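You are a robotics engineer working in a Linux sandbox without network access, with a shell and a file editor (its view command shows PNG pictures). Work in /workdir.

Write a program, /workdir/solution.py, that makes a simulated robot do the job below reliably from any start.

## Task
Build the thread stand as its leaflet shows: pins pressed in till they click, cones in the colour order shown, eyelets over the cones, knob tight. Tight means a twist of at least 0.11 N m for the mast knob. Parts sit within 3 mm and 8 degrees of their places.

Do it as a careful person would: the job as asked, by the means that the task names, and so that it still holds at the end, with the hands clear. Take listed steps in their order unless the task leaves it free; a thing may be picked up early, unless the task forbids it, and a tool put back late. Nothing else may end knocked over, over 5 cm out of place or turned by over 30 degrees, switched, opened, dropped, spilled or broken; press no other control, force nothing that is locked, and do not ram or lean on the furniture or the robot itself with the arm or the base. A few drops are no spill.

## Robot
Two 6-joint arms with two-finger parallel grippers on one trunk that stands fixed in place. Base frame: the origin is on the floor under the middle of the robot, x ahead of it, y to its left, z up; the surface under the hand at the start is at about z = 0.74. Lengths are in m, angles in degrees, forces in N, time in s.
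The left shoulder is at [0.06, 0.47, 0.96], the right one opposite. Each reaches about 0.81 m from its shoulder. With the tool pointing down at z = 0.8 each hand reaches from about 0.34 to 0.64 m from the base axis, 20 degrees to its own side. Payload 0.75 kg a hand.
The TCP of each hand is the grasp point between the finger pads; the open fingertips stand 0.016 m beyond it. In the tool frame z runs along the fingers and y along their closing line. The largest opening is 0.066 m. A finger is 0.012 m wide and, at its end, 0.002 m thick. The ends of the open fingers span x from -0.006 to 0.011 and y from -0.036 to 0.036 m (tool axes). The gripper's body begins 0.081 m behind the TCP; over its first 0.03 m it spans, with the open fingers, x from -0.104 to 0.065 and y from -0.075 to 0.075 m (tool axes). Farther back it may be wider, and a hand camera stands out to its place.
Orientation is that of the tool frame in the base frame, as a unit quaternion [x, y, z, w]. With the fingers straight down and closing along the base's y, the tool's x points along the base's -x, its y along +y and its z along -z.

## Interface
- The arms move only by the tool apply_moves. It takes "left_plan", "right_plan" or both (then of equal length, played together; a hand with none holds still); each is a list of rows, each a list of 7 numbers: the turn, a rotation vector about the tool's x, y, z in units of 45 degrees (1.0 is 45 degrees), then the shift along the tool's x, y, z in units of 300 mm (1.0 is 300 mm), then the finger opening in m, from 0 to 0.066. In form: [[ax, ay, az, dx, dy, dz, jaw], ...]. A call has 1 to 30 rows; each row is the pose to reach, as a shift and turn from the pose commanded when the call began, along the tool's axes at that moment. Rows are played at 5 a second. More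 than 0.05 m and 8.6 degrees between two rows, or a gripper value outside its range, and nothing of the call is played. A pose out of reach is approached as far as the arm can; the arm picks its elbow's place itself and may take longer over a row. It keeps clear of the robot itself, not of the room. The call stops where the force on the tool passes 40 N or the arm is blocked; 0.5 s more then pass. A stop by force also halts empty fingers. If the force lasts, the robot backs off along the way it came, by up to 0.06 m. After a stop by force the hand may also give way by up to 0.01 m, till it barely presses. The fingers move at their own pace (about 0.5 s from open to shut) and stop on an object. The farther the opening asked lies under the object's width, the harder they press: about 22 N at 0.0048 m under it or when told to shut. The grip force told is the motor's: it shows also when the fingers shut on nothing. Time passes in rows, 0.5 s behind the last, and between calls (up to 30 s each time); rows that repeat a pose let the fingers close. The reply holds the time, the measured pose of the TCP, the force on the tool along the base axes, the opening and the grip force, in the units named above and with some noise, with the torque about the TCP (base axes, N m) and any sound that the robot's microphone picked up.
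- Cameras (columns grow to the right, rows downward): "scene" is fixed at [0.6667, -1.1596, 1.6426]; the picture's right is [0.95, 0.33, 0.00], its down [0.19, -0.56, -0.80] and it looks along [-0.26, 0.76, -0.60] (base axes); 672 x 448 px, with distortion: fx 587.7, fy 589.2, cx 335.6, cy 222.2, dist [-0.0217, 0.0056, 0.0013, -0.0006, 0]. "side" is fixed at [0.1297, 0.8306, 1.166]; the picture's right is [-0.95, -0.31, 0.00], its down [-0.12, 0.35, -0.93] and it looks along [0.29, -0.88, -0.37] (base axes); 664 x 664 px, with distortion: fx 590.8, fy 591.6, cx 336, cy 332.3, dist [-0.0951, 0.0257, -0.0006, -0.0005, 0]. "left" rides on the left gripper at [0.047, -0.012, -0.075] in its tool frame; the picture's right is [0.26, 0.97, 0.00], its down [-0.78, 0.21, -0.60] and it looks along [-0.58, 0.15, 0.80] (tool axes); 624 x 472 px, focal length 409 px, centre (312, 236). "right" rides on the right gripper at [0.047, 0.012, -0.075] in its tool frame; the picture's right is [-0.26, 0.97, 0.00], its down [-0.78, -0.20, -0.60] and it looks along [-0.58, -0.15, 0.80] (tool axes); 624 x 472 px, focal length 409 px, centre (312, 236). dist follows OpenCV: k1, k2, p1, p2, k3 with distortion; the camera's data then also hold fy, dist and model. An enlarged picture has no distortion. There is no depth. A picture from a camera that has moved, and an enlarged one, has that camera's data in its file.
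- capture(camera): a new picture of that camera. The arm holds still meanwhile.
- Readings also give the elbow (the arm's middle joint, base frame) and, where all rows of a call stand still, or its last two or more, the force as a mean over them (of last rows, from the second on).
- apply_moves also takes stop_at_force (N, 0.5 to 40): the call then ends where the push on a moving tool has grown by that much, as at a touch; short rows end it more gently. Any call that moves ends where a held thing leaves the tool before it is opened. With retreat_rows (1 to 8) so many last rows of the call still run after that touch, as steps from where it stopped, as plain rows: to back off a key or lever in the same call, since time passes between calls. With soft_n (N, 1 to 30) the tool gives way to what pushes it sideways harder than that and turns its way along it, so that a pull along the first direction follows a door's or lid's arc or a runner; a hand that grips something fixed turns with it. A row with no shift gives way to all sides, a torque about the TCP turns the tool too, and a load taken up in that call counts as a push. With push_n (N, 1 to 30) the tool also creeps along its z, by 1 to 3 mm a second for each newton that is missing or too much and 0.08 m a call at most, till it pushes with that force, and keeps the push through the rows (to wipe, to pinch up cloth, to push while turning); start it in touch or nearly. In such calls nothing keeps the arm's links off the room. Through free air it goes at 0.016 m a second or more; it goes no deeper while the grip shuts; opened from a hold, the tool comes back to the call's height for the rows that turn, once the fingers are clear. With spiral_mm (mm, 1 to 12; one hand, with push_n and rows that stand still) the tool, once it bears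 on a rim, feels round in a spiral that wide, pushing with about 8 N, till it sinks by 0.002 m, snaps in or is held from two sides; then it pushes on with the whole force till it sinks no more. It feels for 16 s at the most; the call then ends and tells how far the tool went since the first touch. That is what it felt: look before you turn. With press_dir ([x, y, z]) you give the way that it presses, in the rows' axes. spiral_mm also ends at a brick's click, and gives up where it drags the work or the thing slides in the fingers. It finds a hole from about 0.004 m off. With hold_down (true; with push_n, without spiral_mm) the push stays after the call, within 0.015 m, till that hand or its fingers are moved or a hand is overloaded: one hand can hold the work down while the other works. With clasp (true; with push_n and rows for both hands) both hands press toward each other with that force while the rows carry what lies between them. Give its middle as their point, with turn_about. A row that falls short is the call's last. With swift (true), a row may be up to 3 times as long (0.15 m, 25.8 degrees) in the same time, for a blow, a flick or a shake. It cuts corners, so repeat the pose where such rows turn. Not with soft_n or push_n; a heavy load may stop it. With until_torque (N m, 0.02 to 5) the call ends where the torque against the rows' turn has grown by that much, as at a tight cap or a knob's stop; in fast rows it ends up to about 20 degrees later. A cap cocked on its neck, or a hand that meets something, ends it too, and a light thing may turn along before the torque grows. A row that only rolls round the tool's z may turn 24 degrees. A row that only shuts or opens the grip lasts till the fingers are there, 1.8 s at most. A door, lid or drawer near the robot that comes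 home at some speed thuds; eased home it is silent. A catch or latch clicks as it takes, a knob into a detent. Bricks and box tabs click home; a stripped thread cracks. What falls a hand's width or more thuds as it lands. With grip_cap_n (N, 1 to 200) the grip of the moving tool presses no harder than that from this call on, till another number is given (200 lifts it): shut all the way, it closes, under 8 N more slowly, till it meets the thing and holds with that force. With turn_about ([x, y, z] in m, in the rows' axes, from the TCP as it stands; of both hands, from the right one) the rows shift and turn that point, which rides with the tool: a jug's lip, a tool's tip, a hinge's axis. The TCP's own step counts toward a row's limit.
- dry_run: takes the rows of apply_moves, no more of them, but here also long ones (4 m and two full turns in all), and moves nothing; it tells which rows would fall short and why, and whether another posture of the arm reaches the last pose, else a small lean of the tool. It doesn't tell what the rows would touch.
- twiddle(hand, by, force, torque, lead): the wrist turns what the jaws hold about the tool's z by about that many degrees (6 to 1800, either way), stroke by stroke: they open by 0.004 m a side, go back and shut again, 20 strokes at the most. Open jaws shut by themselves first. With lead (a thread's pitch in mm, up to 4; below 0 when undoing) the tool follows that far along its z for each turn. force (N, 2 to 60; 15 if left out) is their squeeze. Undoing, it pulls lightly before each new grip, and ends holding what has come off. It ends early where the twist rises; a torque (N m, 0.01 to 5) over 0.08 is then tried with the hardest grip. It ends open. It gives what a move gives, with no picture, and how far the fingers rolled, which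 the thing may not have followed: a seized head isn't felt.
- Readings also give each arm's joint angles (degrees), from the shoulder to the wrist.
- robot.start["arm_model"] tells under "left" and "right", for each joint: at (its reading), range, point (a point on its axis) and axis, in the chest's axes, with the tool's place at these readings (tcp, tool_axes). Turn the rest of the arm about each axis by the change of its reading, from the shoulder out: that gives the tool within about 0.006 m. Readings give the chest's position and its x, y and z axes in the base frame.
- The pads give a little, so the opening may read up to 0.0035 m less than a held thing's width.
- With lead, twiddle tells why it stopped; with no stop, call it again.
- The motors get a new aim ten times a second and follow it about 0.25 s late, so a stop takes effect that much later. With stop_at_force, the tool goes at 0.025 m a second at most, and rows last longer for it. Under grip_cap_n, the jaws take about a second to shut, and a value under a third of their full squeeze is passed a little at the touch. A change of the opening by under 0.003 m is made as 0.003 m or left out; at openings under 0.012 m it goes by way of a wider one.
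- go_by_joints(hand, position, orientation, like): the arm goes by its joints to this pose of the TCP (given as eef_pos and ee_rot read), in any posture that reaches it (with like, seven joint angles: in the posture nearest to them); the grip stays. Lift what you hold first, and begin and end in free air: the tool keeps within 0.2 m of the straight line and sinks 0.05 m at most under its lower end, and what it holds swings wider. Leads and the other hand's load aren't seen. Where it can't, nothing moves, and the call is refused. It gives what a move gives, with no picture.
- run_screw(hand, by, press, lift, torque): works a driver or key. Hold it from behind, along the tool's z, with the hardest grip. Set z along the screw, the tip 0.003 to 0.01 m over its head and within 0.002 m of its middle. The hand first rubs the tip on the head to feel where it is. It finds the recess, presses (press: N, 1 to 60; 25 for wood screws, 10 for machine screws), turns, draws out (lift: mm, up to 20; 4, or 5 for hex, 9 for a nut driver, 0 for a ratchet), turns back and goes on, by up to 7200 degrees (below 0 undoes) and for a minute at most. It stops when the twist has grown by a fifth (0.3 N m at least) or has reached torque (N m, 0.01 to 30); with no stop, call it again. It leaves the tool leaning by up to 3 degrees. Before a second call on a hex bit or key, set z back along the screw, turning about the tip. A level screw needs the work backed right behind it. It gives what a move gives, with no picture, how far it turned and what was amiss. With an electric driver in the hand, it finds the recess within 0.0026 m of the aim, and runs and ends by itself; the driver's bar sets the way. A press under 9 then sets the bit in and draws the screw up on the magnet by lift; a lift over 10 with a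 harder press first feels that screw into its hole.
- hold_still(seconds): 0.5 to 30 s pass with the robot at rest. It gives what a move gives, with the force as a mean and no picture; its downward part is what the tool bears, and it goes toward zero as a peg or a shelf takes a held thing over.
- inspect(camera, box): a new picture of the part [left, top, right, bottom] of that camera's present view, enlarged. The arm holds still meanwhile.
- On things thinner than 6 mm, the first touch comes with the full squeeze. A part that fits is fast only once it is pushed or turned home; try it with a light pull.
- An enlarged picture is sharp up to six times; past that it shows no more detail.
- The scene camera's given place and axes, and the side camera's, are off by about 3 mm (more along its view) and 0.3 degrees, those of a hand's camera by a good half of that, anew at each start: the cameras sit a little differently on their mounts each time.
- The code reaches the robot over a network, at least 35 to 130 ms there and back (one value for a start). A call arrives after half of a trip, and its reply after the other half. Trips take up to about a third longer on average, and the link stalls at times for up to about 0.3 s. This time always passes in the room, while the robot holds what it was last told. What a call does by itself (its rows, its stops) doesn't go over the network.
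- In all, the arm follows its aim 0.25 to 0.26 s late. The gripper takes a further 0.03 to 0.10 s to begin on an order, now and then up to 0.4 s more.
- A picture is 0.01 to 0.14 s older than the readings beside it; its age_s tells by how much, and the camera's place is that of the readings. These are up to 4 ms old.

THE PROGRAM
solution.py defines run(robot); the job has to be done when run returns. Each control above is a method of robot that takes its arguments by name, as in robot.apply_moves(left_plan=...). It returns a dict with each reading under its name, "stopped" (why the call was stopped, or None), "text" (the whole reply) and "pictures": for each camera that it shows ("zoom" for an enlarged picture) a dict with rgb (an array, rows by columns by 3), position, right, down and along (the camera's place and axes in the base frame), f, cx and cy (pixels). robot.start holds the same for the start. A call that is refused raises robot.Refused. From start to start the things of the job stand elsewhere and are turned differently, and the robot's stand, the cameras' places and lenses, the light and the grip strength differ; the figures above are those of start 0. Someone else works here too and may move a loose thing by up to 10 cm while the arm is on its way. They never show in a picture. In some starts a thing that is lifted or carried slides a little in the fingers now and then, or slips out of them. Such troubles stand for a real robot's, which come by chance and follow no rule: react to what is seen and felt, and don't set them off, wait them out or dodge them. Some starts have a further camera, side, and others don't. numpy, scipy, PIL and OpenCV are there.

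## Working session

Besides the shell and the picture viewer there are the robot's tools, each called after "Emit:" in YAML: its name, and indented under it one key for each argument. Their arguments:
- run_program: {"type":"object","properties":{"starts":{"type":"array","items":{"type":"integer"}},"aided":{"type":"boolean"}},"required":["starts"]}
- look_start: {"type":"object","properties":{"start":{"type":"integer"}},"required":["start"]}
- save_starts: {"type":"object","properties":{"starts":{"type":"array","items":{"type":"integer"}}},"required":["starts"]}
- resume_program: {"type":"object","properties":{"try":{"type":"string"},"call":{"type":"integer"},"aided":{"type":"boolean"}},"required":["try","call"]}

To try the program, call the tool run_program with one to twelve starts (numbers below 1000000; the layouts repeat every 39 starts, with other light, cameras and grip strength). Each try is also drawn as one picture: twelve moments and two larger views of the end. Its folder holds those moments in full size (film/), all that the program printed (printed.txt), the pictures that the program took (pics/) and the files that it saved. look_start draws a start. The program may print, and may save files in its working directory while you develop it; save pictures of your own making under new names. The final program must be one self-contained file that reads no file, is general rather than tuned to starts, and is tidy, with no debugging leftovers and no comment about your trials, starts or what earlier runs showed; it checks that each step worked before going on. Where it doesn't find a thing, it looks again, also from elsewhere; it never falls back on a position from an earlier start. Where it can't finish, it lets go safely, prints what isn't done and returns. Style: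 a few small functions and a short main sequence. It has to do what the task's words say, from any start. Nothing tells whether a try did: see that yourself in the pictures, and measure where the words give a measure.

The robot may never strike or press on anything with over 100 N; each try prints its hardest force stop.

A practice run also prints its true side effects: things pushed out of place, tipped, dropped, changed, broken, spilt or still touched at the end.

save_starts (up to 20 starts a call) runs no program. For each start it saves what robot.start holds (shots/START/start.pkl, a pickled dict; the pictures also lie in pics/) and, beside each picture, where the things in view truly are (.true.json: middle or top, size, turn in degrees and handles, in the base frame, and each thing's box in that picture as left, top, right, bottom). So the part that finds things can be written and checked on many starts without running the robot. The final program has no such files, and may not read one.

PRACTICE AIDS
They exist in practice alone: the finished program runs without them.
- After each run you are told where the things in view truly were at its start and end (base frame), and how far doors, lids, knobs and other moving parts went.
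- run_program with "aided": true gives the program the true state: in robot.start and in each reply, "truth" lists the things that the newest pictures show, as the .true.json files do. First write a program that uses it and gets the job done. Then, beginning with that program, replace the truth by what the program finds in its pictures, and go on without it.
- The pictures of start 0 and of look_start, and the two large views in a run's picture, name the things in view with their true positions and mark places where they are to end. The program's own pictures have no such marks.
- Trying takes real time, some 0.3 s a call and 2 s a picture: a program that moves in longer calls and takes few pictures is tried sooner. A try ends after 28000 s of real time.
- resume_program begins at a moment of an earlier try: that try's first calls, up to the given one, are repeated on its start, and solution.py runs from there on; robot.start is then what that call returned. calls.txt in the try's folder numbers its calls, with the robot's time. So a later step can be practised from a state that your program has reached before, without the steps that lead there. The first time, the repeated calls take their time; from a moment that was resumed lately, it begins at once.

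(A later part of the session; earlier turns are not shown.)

Emit:
run_program:
  starts: [2,6,12,27,9,11,20,36,5,38,0,34]
  aided: true

```text
start 2: the program ran to its end; ended at 790 s after 518 calls; force stops 0; side effects: none; picture: runs/045_start2/film.png
truly, at the start (base frame, m): felt pad middle [0.433, -0.297, 0.744], turned -105.0 degrees; cone holder middle [0.684, -0.506, 0.759], turned -49.0 degrees; overlock cone middle [0.522, 0.225, 0.795], turned -54.0 degrees; felt pad middle [0.435, -0.39, 0.744], turned -90.0 degrees; cone holder middle [0.293, -0.432, 0.759], turned 177.0 degrees; overlock cone middle [0.695, 0.261, 0.795], turned 170.0 degrees; felt pad middle [0.269, -0.255, 0.744], turned 65.0 degrees; cone holder middle [0.364, -0.459, 0.759], turned -70.0 degrees; overlock cone middle [0.571, 0.355, 0.795], turned -78.0 degrees; felt pad middle [0.411, -0.548, 0.744], turned -98.0 degrees; cone holder middle [0.294, -0.13, 0.759], turned -132.0 degrees; overlock cone middle [0.319, -0.01, 0.795], turned -85.0 degrees; mast middle [0.52, -0.528, 0.856], turned -94.0 degrees; guide bar middle [0.358, 0.339, 0.746], turned 90.0 degrees; wound bobbin middle [0.554, -0.047, 0.745], turned -160.0 degrees; spool pin middle [0.532, -0.328, 0.795], turned -94.0 degrees
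truly, at the end (base frame, m): felt pad middle [0.433, -0.297, 0.744], turned -105.0 degrees; cone holder middle [0.558, 0.038, 0.759], turned 108.0 degrees; overlock cone middle [0.501, 0.145, 0.795], turned -65.0 degrees; felt pad middle [0.455, -0.288, 0.752], turned 85.0 degrees; cone holder middle [0.48, -0.192, 0.78], turned -118.0 degrees; overlock cone middle [0.697, 0.26, 0.795], turned 170.0 degrees; felt pad middle [0.275, -0.248, 0.744], turned 70.0 degrees; cone holder middle [0.495, -0.117, 0.781], turned -119.0 degrees; overlock cone middle [0.571, 0.355, 0.795], turned -78.0 degrees; felt pad middle [0.411, -0.548, 0.744], turned -98.0 degrees; cone holder middle [0.312, -0.153, 0.759], turned -151.0 degrees; overlock cone middle [0.319, -0.01, 0.795], turned -85.0 degrees; mast middle [0.52, -0.528, 0.856], turned -94.0 degrees; guide bar middle [0.358, 0.339, 0.746], turned 90.0 degrees; wound bobbin middle [0.549, -0.08, 0.745], turned -97.0 degrees; spool pin middle [0.532, -0.328, 0.795], turned -94.0 degrees

start 6: the program ran to its end; ended at 787 s after 516 calls; force stops 0; side effects: none; picture: runs/045_start6/film.png
truly, at the start (base frame, m): felt pad middle [0.428, -0.239, 0.744], turned -164.0 degrees; cone holder middle [0.687, -0.345, 0.759], turned -135.0 degrees; overlock cone middle [0.672, 0.353, 0.795], turned -84.0 degrees; felt pad middle [0.416, -0.334, 0.744], turned 117.0 degrees; cone holder middle [0.357, -0.427, 0.759], turned -134.0 degrees; overlock cone middle [0.531, 0.279, 0.795], turned -3.0 degrees; felt pad middle [0.295, -0.171, 0.744], turned 0.0 degrees; cone holder middle [0.279, -0.365, 0.759], turned 81.0 degrees; overlock cone middle [0.628, 0.476, 0.795], turned 86.0 degrees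; felt pad middle [0.272, -0.286, 0.744], turned 21.0 degrees; cone holder middle [0.342, -0.1, 0.759], turned 172.0 degrees; overlock cone middle [0.283, 0.048, 0.795], turned 84.0 degrees; mast middle [0.535, -0.39, 0.856], turned -90.0 degrees; guide bar middle [0.35, 0.378, 0.746], turned -71.0 degrees; wound bobbin middle [0.358, 0.113, 0.745], turned -63.0 degrees; spool pin middle [0.535, -0.19, 0.795], turned -90.0 degrees
truly, at the end (base frame, m): felt pad middle [0.448, -0.111, 0.766], turned -130.0 degrees; cone holder middle [0.649, -0.285, 0.759], turned -126.0 degrees; overlock cone middle [0.57, 0.196, 0.795], turned -80.0 degrees; felt pad middle [0.417, -0.342, 0.744], turned 103.0 degrees; cone holder middle [0.364, -0.2, 0.759], turned -136.0 degrees; overlock cone middle [0.488, 0.294, 0.765], turned 7.0 degrees; felt pad middle [0.295, -0.171, 0.744], turned 0.0 degrees; cone holder middle [0.426, 0.122, 0.781], turned -162.0 degrees; overlock cone middle [0.628, 0.476, 0.795], turned 86.0 degrees; felt pad middle [0.272, -0.286, 0.744], turned 21.0 degrees; cone holder middle [0.348, -0.077, 0.759], turned -72.0 degrees; overlock cone middle [0.283, 0.048, 0.795], turned 84.0 degrees; mast middle [0.535, -0.39, 0.856], turned -90.0 degrees; guide bar middle [0.35, 0.378, 0.746], turned -71.0 degrees; wound bobbin middle [0.296, 0.08, 0.75], turned -178.0 degrees; spool pin middle [0.535, -0.19, 0.795], turned -90.0 degrees

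start 12: the program ran to its end; ended at 851 s after 522 calls; force stops 0; side effects: none; picture: runs/045_start12/film.png
truly, at the start (base frame, m): felt pad middle [0.477, -0.243, 0.744], turned -35.0 degrees; cone holder middle [0.704, -0.332, 0.759], turned 152.0 degrees; overlock cone middle [0.472, 0.463, 0.795], turned 115.0 degrees; felt pad middle [0.484, -0.348, 0.744], turned -78.0 degrees; cone holder middle [0.387, -0.406, 0.759], turned -54.0 degrees; overlock cone middle [0.465, 0.361, 0.795], turned -8.0 degrees; felt pad middle [0.398, 0.128, 0.744], turned -91.0 degrees; cone holder middle [0.317, -0.042, 0.759], turned 51.0 degrees; overlock cone middle [0.644, 0.401, 0.795], turned 25.0 degrees; felt pad middle [0.35, -0.277, 0.744], turned -167.0 degrees; cone holder middle [0.386, -0.206, 0.759], turned -94.0 degrees; overlock cone middle [0.573, 0.269, 0.795], turned -84.0 degrees; mast middle [0.589, -0.407, 0.856], turned -87.0 degrees; guide bar middle [0.368, 0.33, 0.746], turned -95.0 degrees; wound bobbin middle [0.616, -0.039, 0.745], turned 104.0 degrees; spool pin middle [0.579, -0.207, 0.795], turned -87.0 degrees
truly, at the end (base frame, m):

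start 27: the program ran to its end; ended at 786 s after 478 calls; force stops 0; side effects: none; picture: runs/045_start27/film.png
truly, at the start (base frame, m): felt pad middle [0.362, -0.001, 0.744], turned 143.0 degrees; cone holder middle [0.372, -0.472, 0.759], turned -142.0 degrees; overlock cone middle [0.702, 0.317, 0.795], turned -176.0 degrees; felt pad middle [0.491, -0.335, 0.744], turned 118.0 degrees; cone holder middle [0.409, -0.299, 0.759], turned -153.0 degrees; overlock cone middle [0.454, 0.314, 0.795], turned 133.0 degrees; felt pad middle [0.492, -0.242, 0.744], turned -178.0 degrees; cone holder middle [0.32, -0.374, 0.759], turned -3.0 degrees; overlock cone middle [0.471, 0.437, 0.795], turned 75.0 degrees; felt pad middle [0.496, -0.441, 0.744], turned 50.0 degrees; cone holder middle [0.365, -0.103, 0.759], turned -152.0 degrees; overlock cone middle [0.492, 0.217, 0.795], turned -116.0 degrees; mast middle [0.645, -0.474, 0.856], turned -74.0 degrees; guide bar middle [0.332, 0.286, 0.746], turned -87.0 degrees; wound bobbin middle [0.365, 0.084, 0.745], turned 128.0 degrees; spool pin middle [0.59, -0.282, 0.795], turned -74.0 degrees
truly, at the end (base frame, m): felt pad middle [0.362, -0.001, 0.744], turned 143.0 degrees; cone holder middle [0.382, -0.336, 0.758], turned 179.0 degrees; overlock cone middle [0.59, 0.174, 0.795], turned -126.0 degrees; felt pad middle [0.491, -0.335, 0.744], turned 118.0 degrees; cone holder middle [0.403, -0.084, 0.759], turned -54.0 degrees; overlock cone middle [0.553, 0.217, 0.764], turned -28.0 degrees; felt pad middle [0.51, -0.146, 0.766], turned 179.0 degrees; cone holder middle [0.368, -0.44, 0.759], turned -1.0 degrees; overlock cone middle [0.471, 0.437, 0.795], turned 75.0 degrees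; felt pad middle [0.519, -0.131, 0.774], turned 132.0 degrees; cone holder middle [0.373, -0.109, 0.759], turned -172.0 degrees; overlock cone middle [0.49, 0.217, 0.795], turned -116.0 degrees; mast middle [0.645, -0.474, 0.856], turned -74.0 degrees; guide bar middle [0.332, 0.286, 0.746], turned -87.0 degrees; wound bobbin middle [0.411, 0.036, 0.745], turned 126.0 degrees; spool pin middle [0.59, -0.282, 0.795], turned -74.0 degrees

start 9: the program ran to its end; ended at 596 s after 399 calls; force stops 0; side effects: none; picture: runs/045_start9/film.png
truly, at the start (base frame, m): felt pad middle [0.444, -0.248, 0.744], turned -99.0 degrees; cone holder middle [0.719, -0.289, 0.759], turned 80.0 degrees; overlock cone middle [0.616, 0.236, 0.795], turned 67.0 degrees; felt pad middle [0.391, -0.071, 0.744], turned 50.0 degrees; cone holder middle [0.465, -0.373, 0.759], turned 154.0 degrees; overlock cone middle [0.393, 0.474, 0.795], turned 159.0 degrees; felt pad middle [0.335, 0.039, 0.744], turned 155.0 degrees; cone holder middle [0.442, -0.464, 0.759], turned 54.0 degrees; overlock cone middle [0.465, 0.34, 0.795], turned -90.0 degrees; felt pad middle [0.344, -0.296, 0.744], turned -2.0 degrees; cone holder middle [0.37, -0.455, 0.759], turned 4.0 degrees; overlock cone middle [0.556, 0.347, 0.795], turned 106.0 degrees; mast middle [0.574, -0.437, 0.856], turned -92.0 degrees; guide bar middle [0.383, 0.254, 0.746], turned -90.0 degrees; wound bobbin middle [0.306, 0.189, 0.745], turned -68.0 degrees; spool pin middle [0.582, -0.237, 0.795], turned -92.0 degrees
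truly, at the end (base frame, m): felt pad middle [0.444, -0.248, 0.744], turned -99.0 degrees; cone holder middle [0.719, -0.289, 0.759], turned 80.0 degrees; overlock cone middle [0.616, 0.236, 0.795], turned 67.0 degrees; felt pad middle [0.391, -0.071, 0.744], turned 50.0 degrees; cone holder middle [0.465, -0.373, 0.759], turned 154.0 degrees; overlock cone middle [0.393, 0.474, 0.795], turned 159.0 degrees; felt pad middle [0.335, 0.039, 0.744], turned 155.0 degrees; cone holder middle [0.442, -0.464, 0.759], turned 54.0 degrees; overlock cone middle [0.465, 0.34, 0.795], turned -90.0 degrees; felt pad middle [0.344, -0.296, 0.744], turned -2.0 degrees; cone holder middle [0.37, -0.455, 0.759], turned 4.0 degrees; overlock cone middle [0.556, 0.347, 0.795], turned 106.0 degrees; mast middle [0.552, -0.015, 0.856], turned -180.0 degrees; guide bar middle [0.383, 0.254, 0.746], turned -90.0 degrees; wound bobbin middle [0.306, 0.189, 0.745], turned -68.0 degrees; spool pin middle [0.582, -0.237, 0.795], turned -92.0 degrees

start 11: the program crashed; ended at 644 s after 446 calls; force stops 0; side effects: none; picture: runs/045_start11/film.png
truly, at the start (base frame, m): felt pad middle [0.386, -0.139, 0.744], turned 19.0 degrees; cone holder middle [0.499, -0.187, 0.759], turned 102.0 degrees; overlock cone middle [0.578, 0.259, 0.795], turned -22.0 degrees; felt pad middle [0.768, -0.333, 0.744], turned 112.0 degrees; cone holder middle [0.331, -0.402, 0.759], turned 157.0 degrees; overlock cone middle [0.607, 0.367, 0.795], turned 102.0 degrees; felt pad middle [0.663, -0.266, 0.744], turned -95.0 degrees; cone holder middle [0.464, -0.416, 0.759], turned -58.0 degrees; overlock cone middle [0.497, 0.383, 0.795], turned 93.0 degrees; felt pad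 middle [0.452, -0.31, 0.744], turned -99.0 degrees; cone holder middle [0.388, 0.036, 0.759], turned 93.0 degrees; overlock cone middle [0.468, 0.286, 0.795], turned 126.0 degrees; mast middle [0.577, -0.373, 0.856], turned -90.0 degrees; guide bar middle [0.343, 0.343, 0.746], turned -88.0 degrees; wound bobbin middle [0.607, 0.119, 0.745], turned -33.0 degrees; spool pin middle [0.579, -0.173, 0.795], turned -90.0 degrees
truly, at the end (base frame, m): felt pad middle [0.386, -0.139, 0.744], turned 19.0 degrees; cone holder middle [0.499, -0.187, 0.759], turned 102.0 degrees; overlock cone middle [0.578, 0.259, 0.795], turned -22.0 degrees; felt pad middle [0.768, -0.333, 0.744], turned 112.0 degrees; cone holder middle [0.331, -0.402, 0.759], turned 157.0 degrees; overlock cone middle [0.607, 0.367, 0.795], turned 102.0 degrees; felt pad middle [0.663, -0.266, 0.744], turned -95.0 degrees; cone holder middle [0.464, -0.416, 0.759], turned -58.0 degrees; overlock cone middle [0.497, 0.383, 0.795], turned 93.0 degrees; felt pad middle [0.452, -0.31, 0.744], turned -99.0 degrees; cone holder middle [0.388, 0.036, 0.759], turned 93.0 degrees; overlock cone middle [0.468, 0.286, 0.795], turned 126.0 degrees; mast middle [0.435, 0.033, 0.78], turned -87.0 degrees; guide bar middle [0.343, 0.343, 0.746], turned -88.0 degrees; wound bobbin middle [0.607, 0.119, 0.745], turned -33.0 degrees; spool pin middle [0.579, -0.174, 0.795], turned -90.0 degrees
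Traceback (most recent call last):
  File "solution.py", line 1312, in install
    put(arm, thing, seat)
    ~~~^^^^^^^^^^^^^^^^^^
  File "solution.py", line 1270, in put
    sight(arms, thing, seat, min(thing.shape.edges[:, 0, 2].max(), .1) * .7)
    ~~~~~^^^^^^^^^^^^^^^^^^^^^^^^^^^^^^^^^^^^^^^^^^^^^^^^^^^^^^^^^^^^^^^^^^^
  File "solution.py", line 1212, in sight
    raise Trouble(f'the {thing.name} is not where it should be')
<run_path>.Trouble: the mast is not where it should be

During handling of the above exception, another exception occurred:

Traceback (most recent call last):
  File "solution.py", line 1678, in run
    enter=trials(['L','S6','S10'],15); install([c.mast],Seat(c.base,SOCKET-18*Z,18,1,1.5,lean=10))
                                       ~~~~~~~^^^^^^^^^^^^^^^^^^^^^^^^^^^^^^^^^^^^^^^^^^^^^^^^^^^^
  File "solution.py", line 1317, in install
    recover(arm, thing, seat)
    ~~~~~~~^^^^^^^^^^^^^^^^^^
  File "solution.py", line 1301, in recover
    find_again(thing, seat)
    ~~~~~~~~~~^^^^^^^^^^^^^
  File "solution.py", line 1282, in find_again
    if thing.seat or not seek([thing], views, last, reach):
                         ~~~~^^^^^^^^^^^^^^^^^^^^^^^^^^^^^
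  File "solution.py", line 876, in seek
    poses, slack = sightings(cell, views, shape, np.eye(4), middle, reach), 4 + 70 * shape.span * (not shape.round)
                   ~~~~~~~~~^^^^^^^^^^^^^^^^^^^^^^^^^^^^^^^^^^^^^^^^^^^^^^
  File "solution.py", line 565, in sightings
    pool = np.r_[pool, spots[np.argsort(-likeness(view, shape, points, spots)[0])[:200]]]
                                         ~~~~~~~~^^^^^^^^^^^^^^^^^^^^^^^^^^^^
  File "solution.py", line 545, in likeness
    found[..., 0] -= lights[np.arange(len(uv)), seen[:, 24:45].sum(1) // 2, None]
                     ~~~~~~^^^^^^^^^^^^^^^^^^^^^^^^^^^^^^^^^^^^^^^^^^^^^^^^^^^^^^
IndexError: index 0 is out of bounds for axis 1 with size 0

start 20: the program ran to its end; ended at 633 s after 413 calls; force stops 0; side effects: none; picture: runs/045_start20/film.png
truly, at the start (base frame, m): felt pad middle [0.41, -0.283, 0.744], turned -92.0 degrees; cone holder middle [0.767, -0.268, 0.759], turned 111.0 degrees; overlock cone middle [0.552, 0.244, 0.795], turned -130.0 degrees; felt pad middle [0.676, -0.363, 0.744], turned -172.0 degrees; cone holder middle [0.407, -0.409, 0.759], turned 38.0 degrees; overlock cone middle [0.466, 0.348, 0.795], turned 148.0 degrees; felt pad middle [0.336, -0.199, 0.744], turned -2.0 degrees; cone holder middle [0.312, -0.46, 0.759], turned -59.0 degrees; overlock cone middle [0.594, 0.343, 0.795], turned -33.0 degrees; felt pad middle [0.45, -0.499, 0.744], turned 172.0 degrees; cone holder middle [0.37, -0.097, 0.759], turned 94.0 degrees; overlock cone middle [0.445, 0.223, 0.795], turned -86.0 degrees; mast middle [0.586, -0.467, 0.856], turned -85.0 degrees; guide bar middle [0.334, 0.28, 0.746], turned -95.0 degrees; wound bobbin middle [0.316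, -0.033, 0.745], turned -100.0 degrees; spool pin middle [0.568, -0.268, 0.795], turned -85.0 degrees
truly, at the end (base frame, m): felt pad middle [0.41, -0.283, 0.744], turned -92.0 degrees; cone holder middle [0.767, -0.268, 0.759], turned 111.0 degrees; overlock cone middle [0.552, 0.244, 0.795], turned -130.0 degrees; felt pad middle [0.676, -0.363, 0.744], turned -172.0 degrees; cone holder middle [0.407, -0.409, 0.759], turned 38.0 degrees; overlock cone middle [0.466, 0.348, 0.795], turned 148.0 degrees; felt pad middle [0.336, -0.199, 0.744], turned -2.0 degrees; cone holder middle [0.312, -0.46, 0.759], turned -59.0 degrees; overlock cone middle [0.594, 0.343, 0.795], turned -33.0 degrees; felt pad middle [0.45, -0.499, 0.744], turned 172.0 degrees; cone holder middle [0.37, -0.097, 0.759], turned 94.0 degrees; overlock cone middle [0.445, 0.223, 0.795], turned -86.0 degrees; mast middle [0.552, -0.015, 0.856], turned 0.0 degrees; guide bar middle [0.334, 0.28, 0.746], turned -95.0 degrees; wound bobbin middle [0.316, -0.033, 0.745], turned -100.0 degrees; spool pin middle [0.572, -0.269, 0.795], turned -82.0 degrees

start 36: the program ran to its end; ended at 661 s after 441 calls; force stops 0; side effects: none; picture: runs/045_start36/film.png
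truly, at the start (base frame, m): felt pad middle [0.68, -0.336, 0.744], turned 87.0 degrees; cone holder middle [0.626, -0.204, 0.759], turned 45.0 degrees; overlock cone middle [0.404, 0.3, 0.795], turned -39.0 degrees; felt pad middle [0.378, -0.306, 0.744], turned 157.0 degrees; cone holder middle [0.372, -0.389, 0.759], turned 24.0 degrees; overlock cone middle [0.499, 0.41, 0.795], turned -89.0 degrees; felt pad middle [0.378, -0.203, 0.744], turned 46.0 degrees; cone holder middle [0.3, -0.383, 0.759], turned 12.0 degrees; overlock cone middle [0.502, 0.269, 0.795], turned 143.0 degrees; felt pad middle [0.272, -0.073, 0.744], turned 65.0 degrees; cone holder middle [0.292, -0.316, 0.759], turned -85.0 degrees; overlock cone middle [0.696, 0.345, 0.795], turned 114.0 degrees; mast middle [0.537, -0.4, 0.856], turned -89.0 degrees; guide bar middle [0.28, 0.292, 0.746], turned -88.0 degrees; wound bobbin middle [0.271, 0.114, 0.745], turned 71.0 degrees; spool pin middle [0.534, -0.2, 0.795], turned -89.0 degrees
truly, at the end (base frame, m): felt pad middle [0.68, -0.336, 0.744], turned 87.0 degrees; cone holder middle [0.626, -0.204, 0.759], turned 45.0 degrees; overlock cone middle [0.404, 0.3, 0.795], turned -39.0 degrees; felt pad middle [0.378, -0.306, 0.744], turned 157.0 degrees; cone holder middle [0.372, -0.389, 0.759], turned 24.0 degrees; overlock cone middle [0.499, 0.41, 0.795], turned -89.0 degrees; felt pad middle [0.378, -0.203, 0.744], turned 46.0 degrees; cone holder middle [0.3, -0.383, 0.759], turned 12.0 degrees; overlock cone middle [0.502, 0.269, 0.795], turned 143.0 degrees; felt pad middle [0.272, -0.073, 0.744], turned 65.0 degrees; cone holder middle [0.292, -0.316, 0.759], turned -85.0 degrees; overlock cone middle [0.696, 0.345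, 0.795], turned 114.0 degrees; mast middle [0.502, 0.035, 0.856], turned -90.0 degrees; guide bar middle [0.28, 0.292, 0.746], turned -88.0 degrees; wound bobbin middle [0.271, 0.114, 0.745], turned 71.0 degrees; spool pin middle [0.526, -0.199, 0.795], turned -88.0 degrees

start 5: the program ran to its end; ended at 975 s after 736 calls; force stops 0; side effects: none; picture: runs/045_start5/film.png
truly, at the start (base frame, m): felt pad middle [0.401, -0.243, 0.744], turned -171.0 degrees; cone holder middle [0.493, -0.227, 0.759], turned 170.0 degrees; overlock cone middle [0.678, 0.3, 0.795], turned -103.0 degrees; felt pad middle [0.756, -0.437, 0.744], turned -157.0 degrees; cone holder middle [0.477, -0.394, 0.759], turned 153.0 degrees; overlock cone middle [0.56, 0.275, 0.795], turned 20.0 degrees; felt pad middle [0.376, -0.046, 0.744], turned -12.0 degrees; cone holder middle [0.316, -0.466, 0.759], turned 15.0 degrees; overlock cone middle [0.582, 0.376, 0.795], turned -167.0 degrees; felt pad middle [0.335, -0.372, 0.744], turned -135.0 degrees; cone holder middle [0.434, -0.472, 0.759], turned -162.0 degrees; overlock cone middle [0.471, 0.225, 0.795], turned -96.0 degrees; mast middle [0.585, -0.44, 0.856], turned -90.0 degrees; guide bar middle [0.369, 0.223, 0.746], turned 90.0 degrees; wound bobbin middle [0.361, -0.181, 0.745], turned -22.0 degrees; spool pin middle [0.585, -0.24, 0.795], turned -90.0 degrees
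truly, at the end (base frame, m): felt pad middle [0.401, -0.243, 0.744], turned -171.0 degrees; cone holder middle [0.493, -0.227, 0.759], turned 170.0 degrees; overlock cone middle [0.678, 0.3, 0.795], turned -103.0 degrees; felt pad middle [0.756, -0.437, 0.744], turned -157.0 degrees; cone holder middle [0.477, -0.394, 0.759], turned 153.0 degrees; overlock cone middle [0.56, 0.275, 0.795], turned 20.0 degrees; felt pad middle [0.376, -0.046, 0.744], turned -12.0 degrees; cone holder middle [0.316, -0.466, 0.759], turned 15.0 degrees; overlock cone middle [0.582, 0.376, 0.795], turned -167.0 degrees; felt pad middle [0.335, -0.372, 0.744], turned -135.0 degrees; cone holder middle [0.434, -0.472, 0.759], turned -162.0 degrees; overlock cone middle [0.471, 0.225, 0.795], turned -96.0 degrees; mast middle [0.594, -0.436, 0.856], turned -88.0 degrees; guide bar middle [0.369, 0.223, 0.746], turned 90.0 degrees; wound bobbin middle [0.361, -0.181, 0.745], turned -22.0 degrees; spool pin middle [0.466, 0.103, 0.795], turned -126.0 degrees

start 38: the program ran to its end; ended at 1407 s after 1309 calls; force stops 4, the hardest at 40 N; side effects: ts pin1 is still touched; picture: runs/045_start38/film.png
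truly, at the start (base frame, m): felt pad middle [0.4, 0.017, 0.744], turned -89.0 degrees; cone holder middle [0.719, -0.279, 0.759], turned 14.0 degrees; overlock cone middle [0.615, 0.403, 0.795], turned -161.0 degrees; felt pad middle [0.473, -0.161, 0.744], turned -77.0 degrees; cone holder middle [0.727, -0.366, 0.759], turned 116.0 degrees; overlock cone middle [0.543, 0.549, 0.795], turned 49.0 degrees; felt pad middle [0.36, -0.205, 0.744], turned 13.0 degrees; cone holder middle [0.401, -0.079, 0.759], turned -177.0 degrees; overlock cone middle [0.639, 0.502, 0.795], turned 9.0 degrees; felt pad middle [0.443, -0.323, 0.744], turned -148.0 degrees; cone holder middle [0.428, 0.097, 0.759], turned 163.0 degrees; overlock cone middle [0.773, 0.373, 0.795], turned 146.0 degrees; mast middle [0.579, -0.324, 0.856], turned -93.0 degrees; guide bar middle [0.376, 0.355, 0.746], turned -89.0 degrees; wound bobbin middle [0.517, 0.318, 0.745], turned 47.0 degrees; spool pin middle [0.591, -0.124, 0.795], turned -93.0 degrees
truly, at the end (base frame, m): felt pad middle [0.4, 0.017, 0.744], turned -89.0 degrees; cone holder middle [0.719, -0.279, 0.759], turned 14.0 degrees; overlock cone middle [0.615, 0.403, 0.795], turned -161.0 degrees; felt pad middle [0.473, -0.161, 0.744], turned -77.0 degrees; cone holder middle [0.727, -0.366, 0.759], turned 116.0 degrees; overlock cone middle [0.543, 0.549, 0.795], turned 49.0 degrees; felt pad middle [0.36, -0.205, 0.744], turned 13.0 degrees; cone holder middle [0.401, -0.079, 0.759], turned -177.0 degrees; overlock cone middle [0.639, 0.502, 0.795], turned 9.0 degrees; felt pad middle [0.443, -0.323, 0.744], turned -148.0 degrees; cone holder middle [0.42, 0.093, 0.759], turned 157.0 degrees; overlock cone middle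 [0.773, 0.373, 0.795], turned 146.0 degrees; mast middle [0.581, -0.324, 0.856], turned -94.0 degrees; guide bar middle [0.376, 0.355, 0.746], turned -89.0 degrees; wound bobbin middle [0.522, 0.347, 0.745], turned 58.0 degrees; spool pin middle [0.544, 0.291, 0.796], turned -102.0 degrees

start 0: the program ran to its end; ended at 672 s after 497 calls; force stops 0; side effects: none; picture: runs/045_start0/film.png
truly, at the start (base frame, m): felt pad middle [0.307, -0.322, 0.744], turned 17.0 degrees; cone holder middle [0.382, -0.517, 0.759], turned -79.0 degrees; overlock cone middle [0.473, 0.192, 0.795], turned 179.0 degrees; felt pad middle [0.616, -0.39, 0.744], turned -58.0 degrees; cone holder middle [0.39, -0.372, 0.759], turned 148.0 degrees; overlock cone middle [0.349, 0.36, 0.795], turned -179.0 degrees; felt pad middle [0.29, -0.522, 0.744], turned 129.0 degrees; cone holder middle [0.199, -0.508, 0.759], turned -165.0 degrees; overlock cone middle [0.459, 0.321, 0.795], turned 19.0 degrees; felt pad middle [0.214, -0.357, 0.744], turned 101.0 degrees; cone holder middle [0.299, -0.236, 0.759], turned 6.0 degrees; overlock cone middle [0.553, 0.283, 0.795], turned -136.0 degrees; mast middle [0.485, -0.49, 0.856], turned -90.0 degrees; guide bar middle [0.227, 0.245, 0.746], turned -91.0 degrees; wound bobbin middle [0.265, -0.055, 0.745], turned -123.0 degrees; spool pin middle [0.485, -0.29, 0.795], turned -90.0 degrees
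truly, at the end (base frame, m): felt pad middle [0.307, -0.322, 0.744], turned 17.0 degrees; cone holder middle [0.382, -0.517, 0.759], turned -79.0 degrees; overlock cone middle [0.473, 0.192, 0.795], turned 179.0 degrees; felt pad middle [0.616, -0.39, 0.744], turned -58.0 degrees; cone holder middle [0.39, -0.372, 0.759], turned 148.0 degrees; overlock cone middle [0.349, 0.36, 0.795], turned -179.0 degrees; felt pad middle [0.29, -0.522, 0.744], turned 129.0 degrees; cone holder middle [0.199, -0.508, 0.759], turned -165.0 degrees; overlock cone middle [0.459, 0.321, 0.795], turned 19.0 degrees; felt pad middle [0.214, -0.357, 0.744], turned 101.0 degrees; cone holder middle [0.299, -0.236, 0.759], turned 6.0 degrees; overlock cone middle [0.553, 0.283, 0.795], turned -136.0 degrees; mast middle [0.485, -0.489, 0.856], turned -90.0 degrees; guide bar middle [0.227, 0.245, 0.746], turned -91.0 degrees; wound bobbin middle [0.265, -0.055, 0.745], turned -123.0 degrees; spool pin middle [0.381, 0.06, 0.795], turned 36.0 degrees

start 34: the program ran to its end; ended at 653 s after 524 calls; force stops 0; side effects: none; picture: runs/045_start34/film.png
truly, at the start (base frame, m): felt pad middle [0.433, -0.308, 0.744], turned 40.0 degrees; cone holder middle [0.446, -0.107, 0.759], turned 29.0 degrees; overlock cone middle [0.513, 0.384, 0.795], turned -63.0 degrees; felt pad middle [0.428, -0.203, 0.744], turned -92.0 degrees; cone holder middle [0.335, -0.265, 0.759], turned -112.0 degrees; overlock cone middle [0.42, 0.495, 0.795], turned 3.0 degrees; felt pad middle [0.284, -0.115, 0.744], turned -97.0 degrees; cone holder middle [0.335, -0.192, 0.759], turned -80.0 degrees; overlock cone middle [0.645, 0.452, 0.795], turned -138.0 degrees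; felt pad middle [0.303, -0.033, 0.744], turned -88.0 degrees; cone holder middle [0.556, -0.009, 0.759], turned -82.0 degrees; overlock cone middle [0.535, 0.574, 0.795], turned -73.0 degrees; mast middle [0.54, -0.316, 0.856], turned -89.0 degrees; guide bar middle [0.326, 0.457, 0.746], turned -93.0 degrees; wound bobbin middle [0.316, 0.061, 0.745], turned -62.0 degrees; spool pin middle [0.537, -0.116, 0.795], turned -89.0 degrees
truly, at the end (base frame, m): felt pad middle [0.433, -0.308, 0.744], turned 40.0 degrees; cone holder middle [0.446, -0.107, 0.759], turned 29.0 degrees; overlock cone middle [0.513, 0.384, 0.795], turned -63.0 degrees; felt pad middle [0.428, -0.203, 0.744], turned -92.0 degrees; cone holder middle [0.335, -0.265, 0.759], turned -112.0 degrees; overlock cone middle [0.42, 0.495, 0.795], turned 3.0 degrees; felt pad middle [0.284, -0.115, 0.744], turned -97.0 degrees; cone holder middle [0.335, -0.192, 0.759], turned -80.0 degrees; overlock cone middle [0.645, 0.452, 0.795], turned -138.0 degrees; felt pad middle [0.303, -0.033, 0.744], turned -88.0 degrees; cone holder middle [0.556, -0.009, 0.759], turned -82.0 degrees; overlock cone middle [0.535, 0.574, 0.795], turned -73.0 degrees; mast middle [0.538, -0.315, 0.856], turned -89.0 degrees; guide bar middle [0.326, 0.457, 0.746], turned -93.0 degrees; wound bobbin middle [0.316, 0.061, 0.745], turned -62.0 degrees; spool pin middle [0.431, 0.253, 0.796], turned 11.0 degrees
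```

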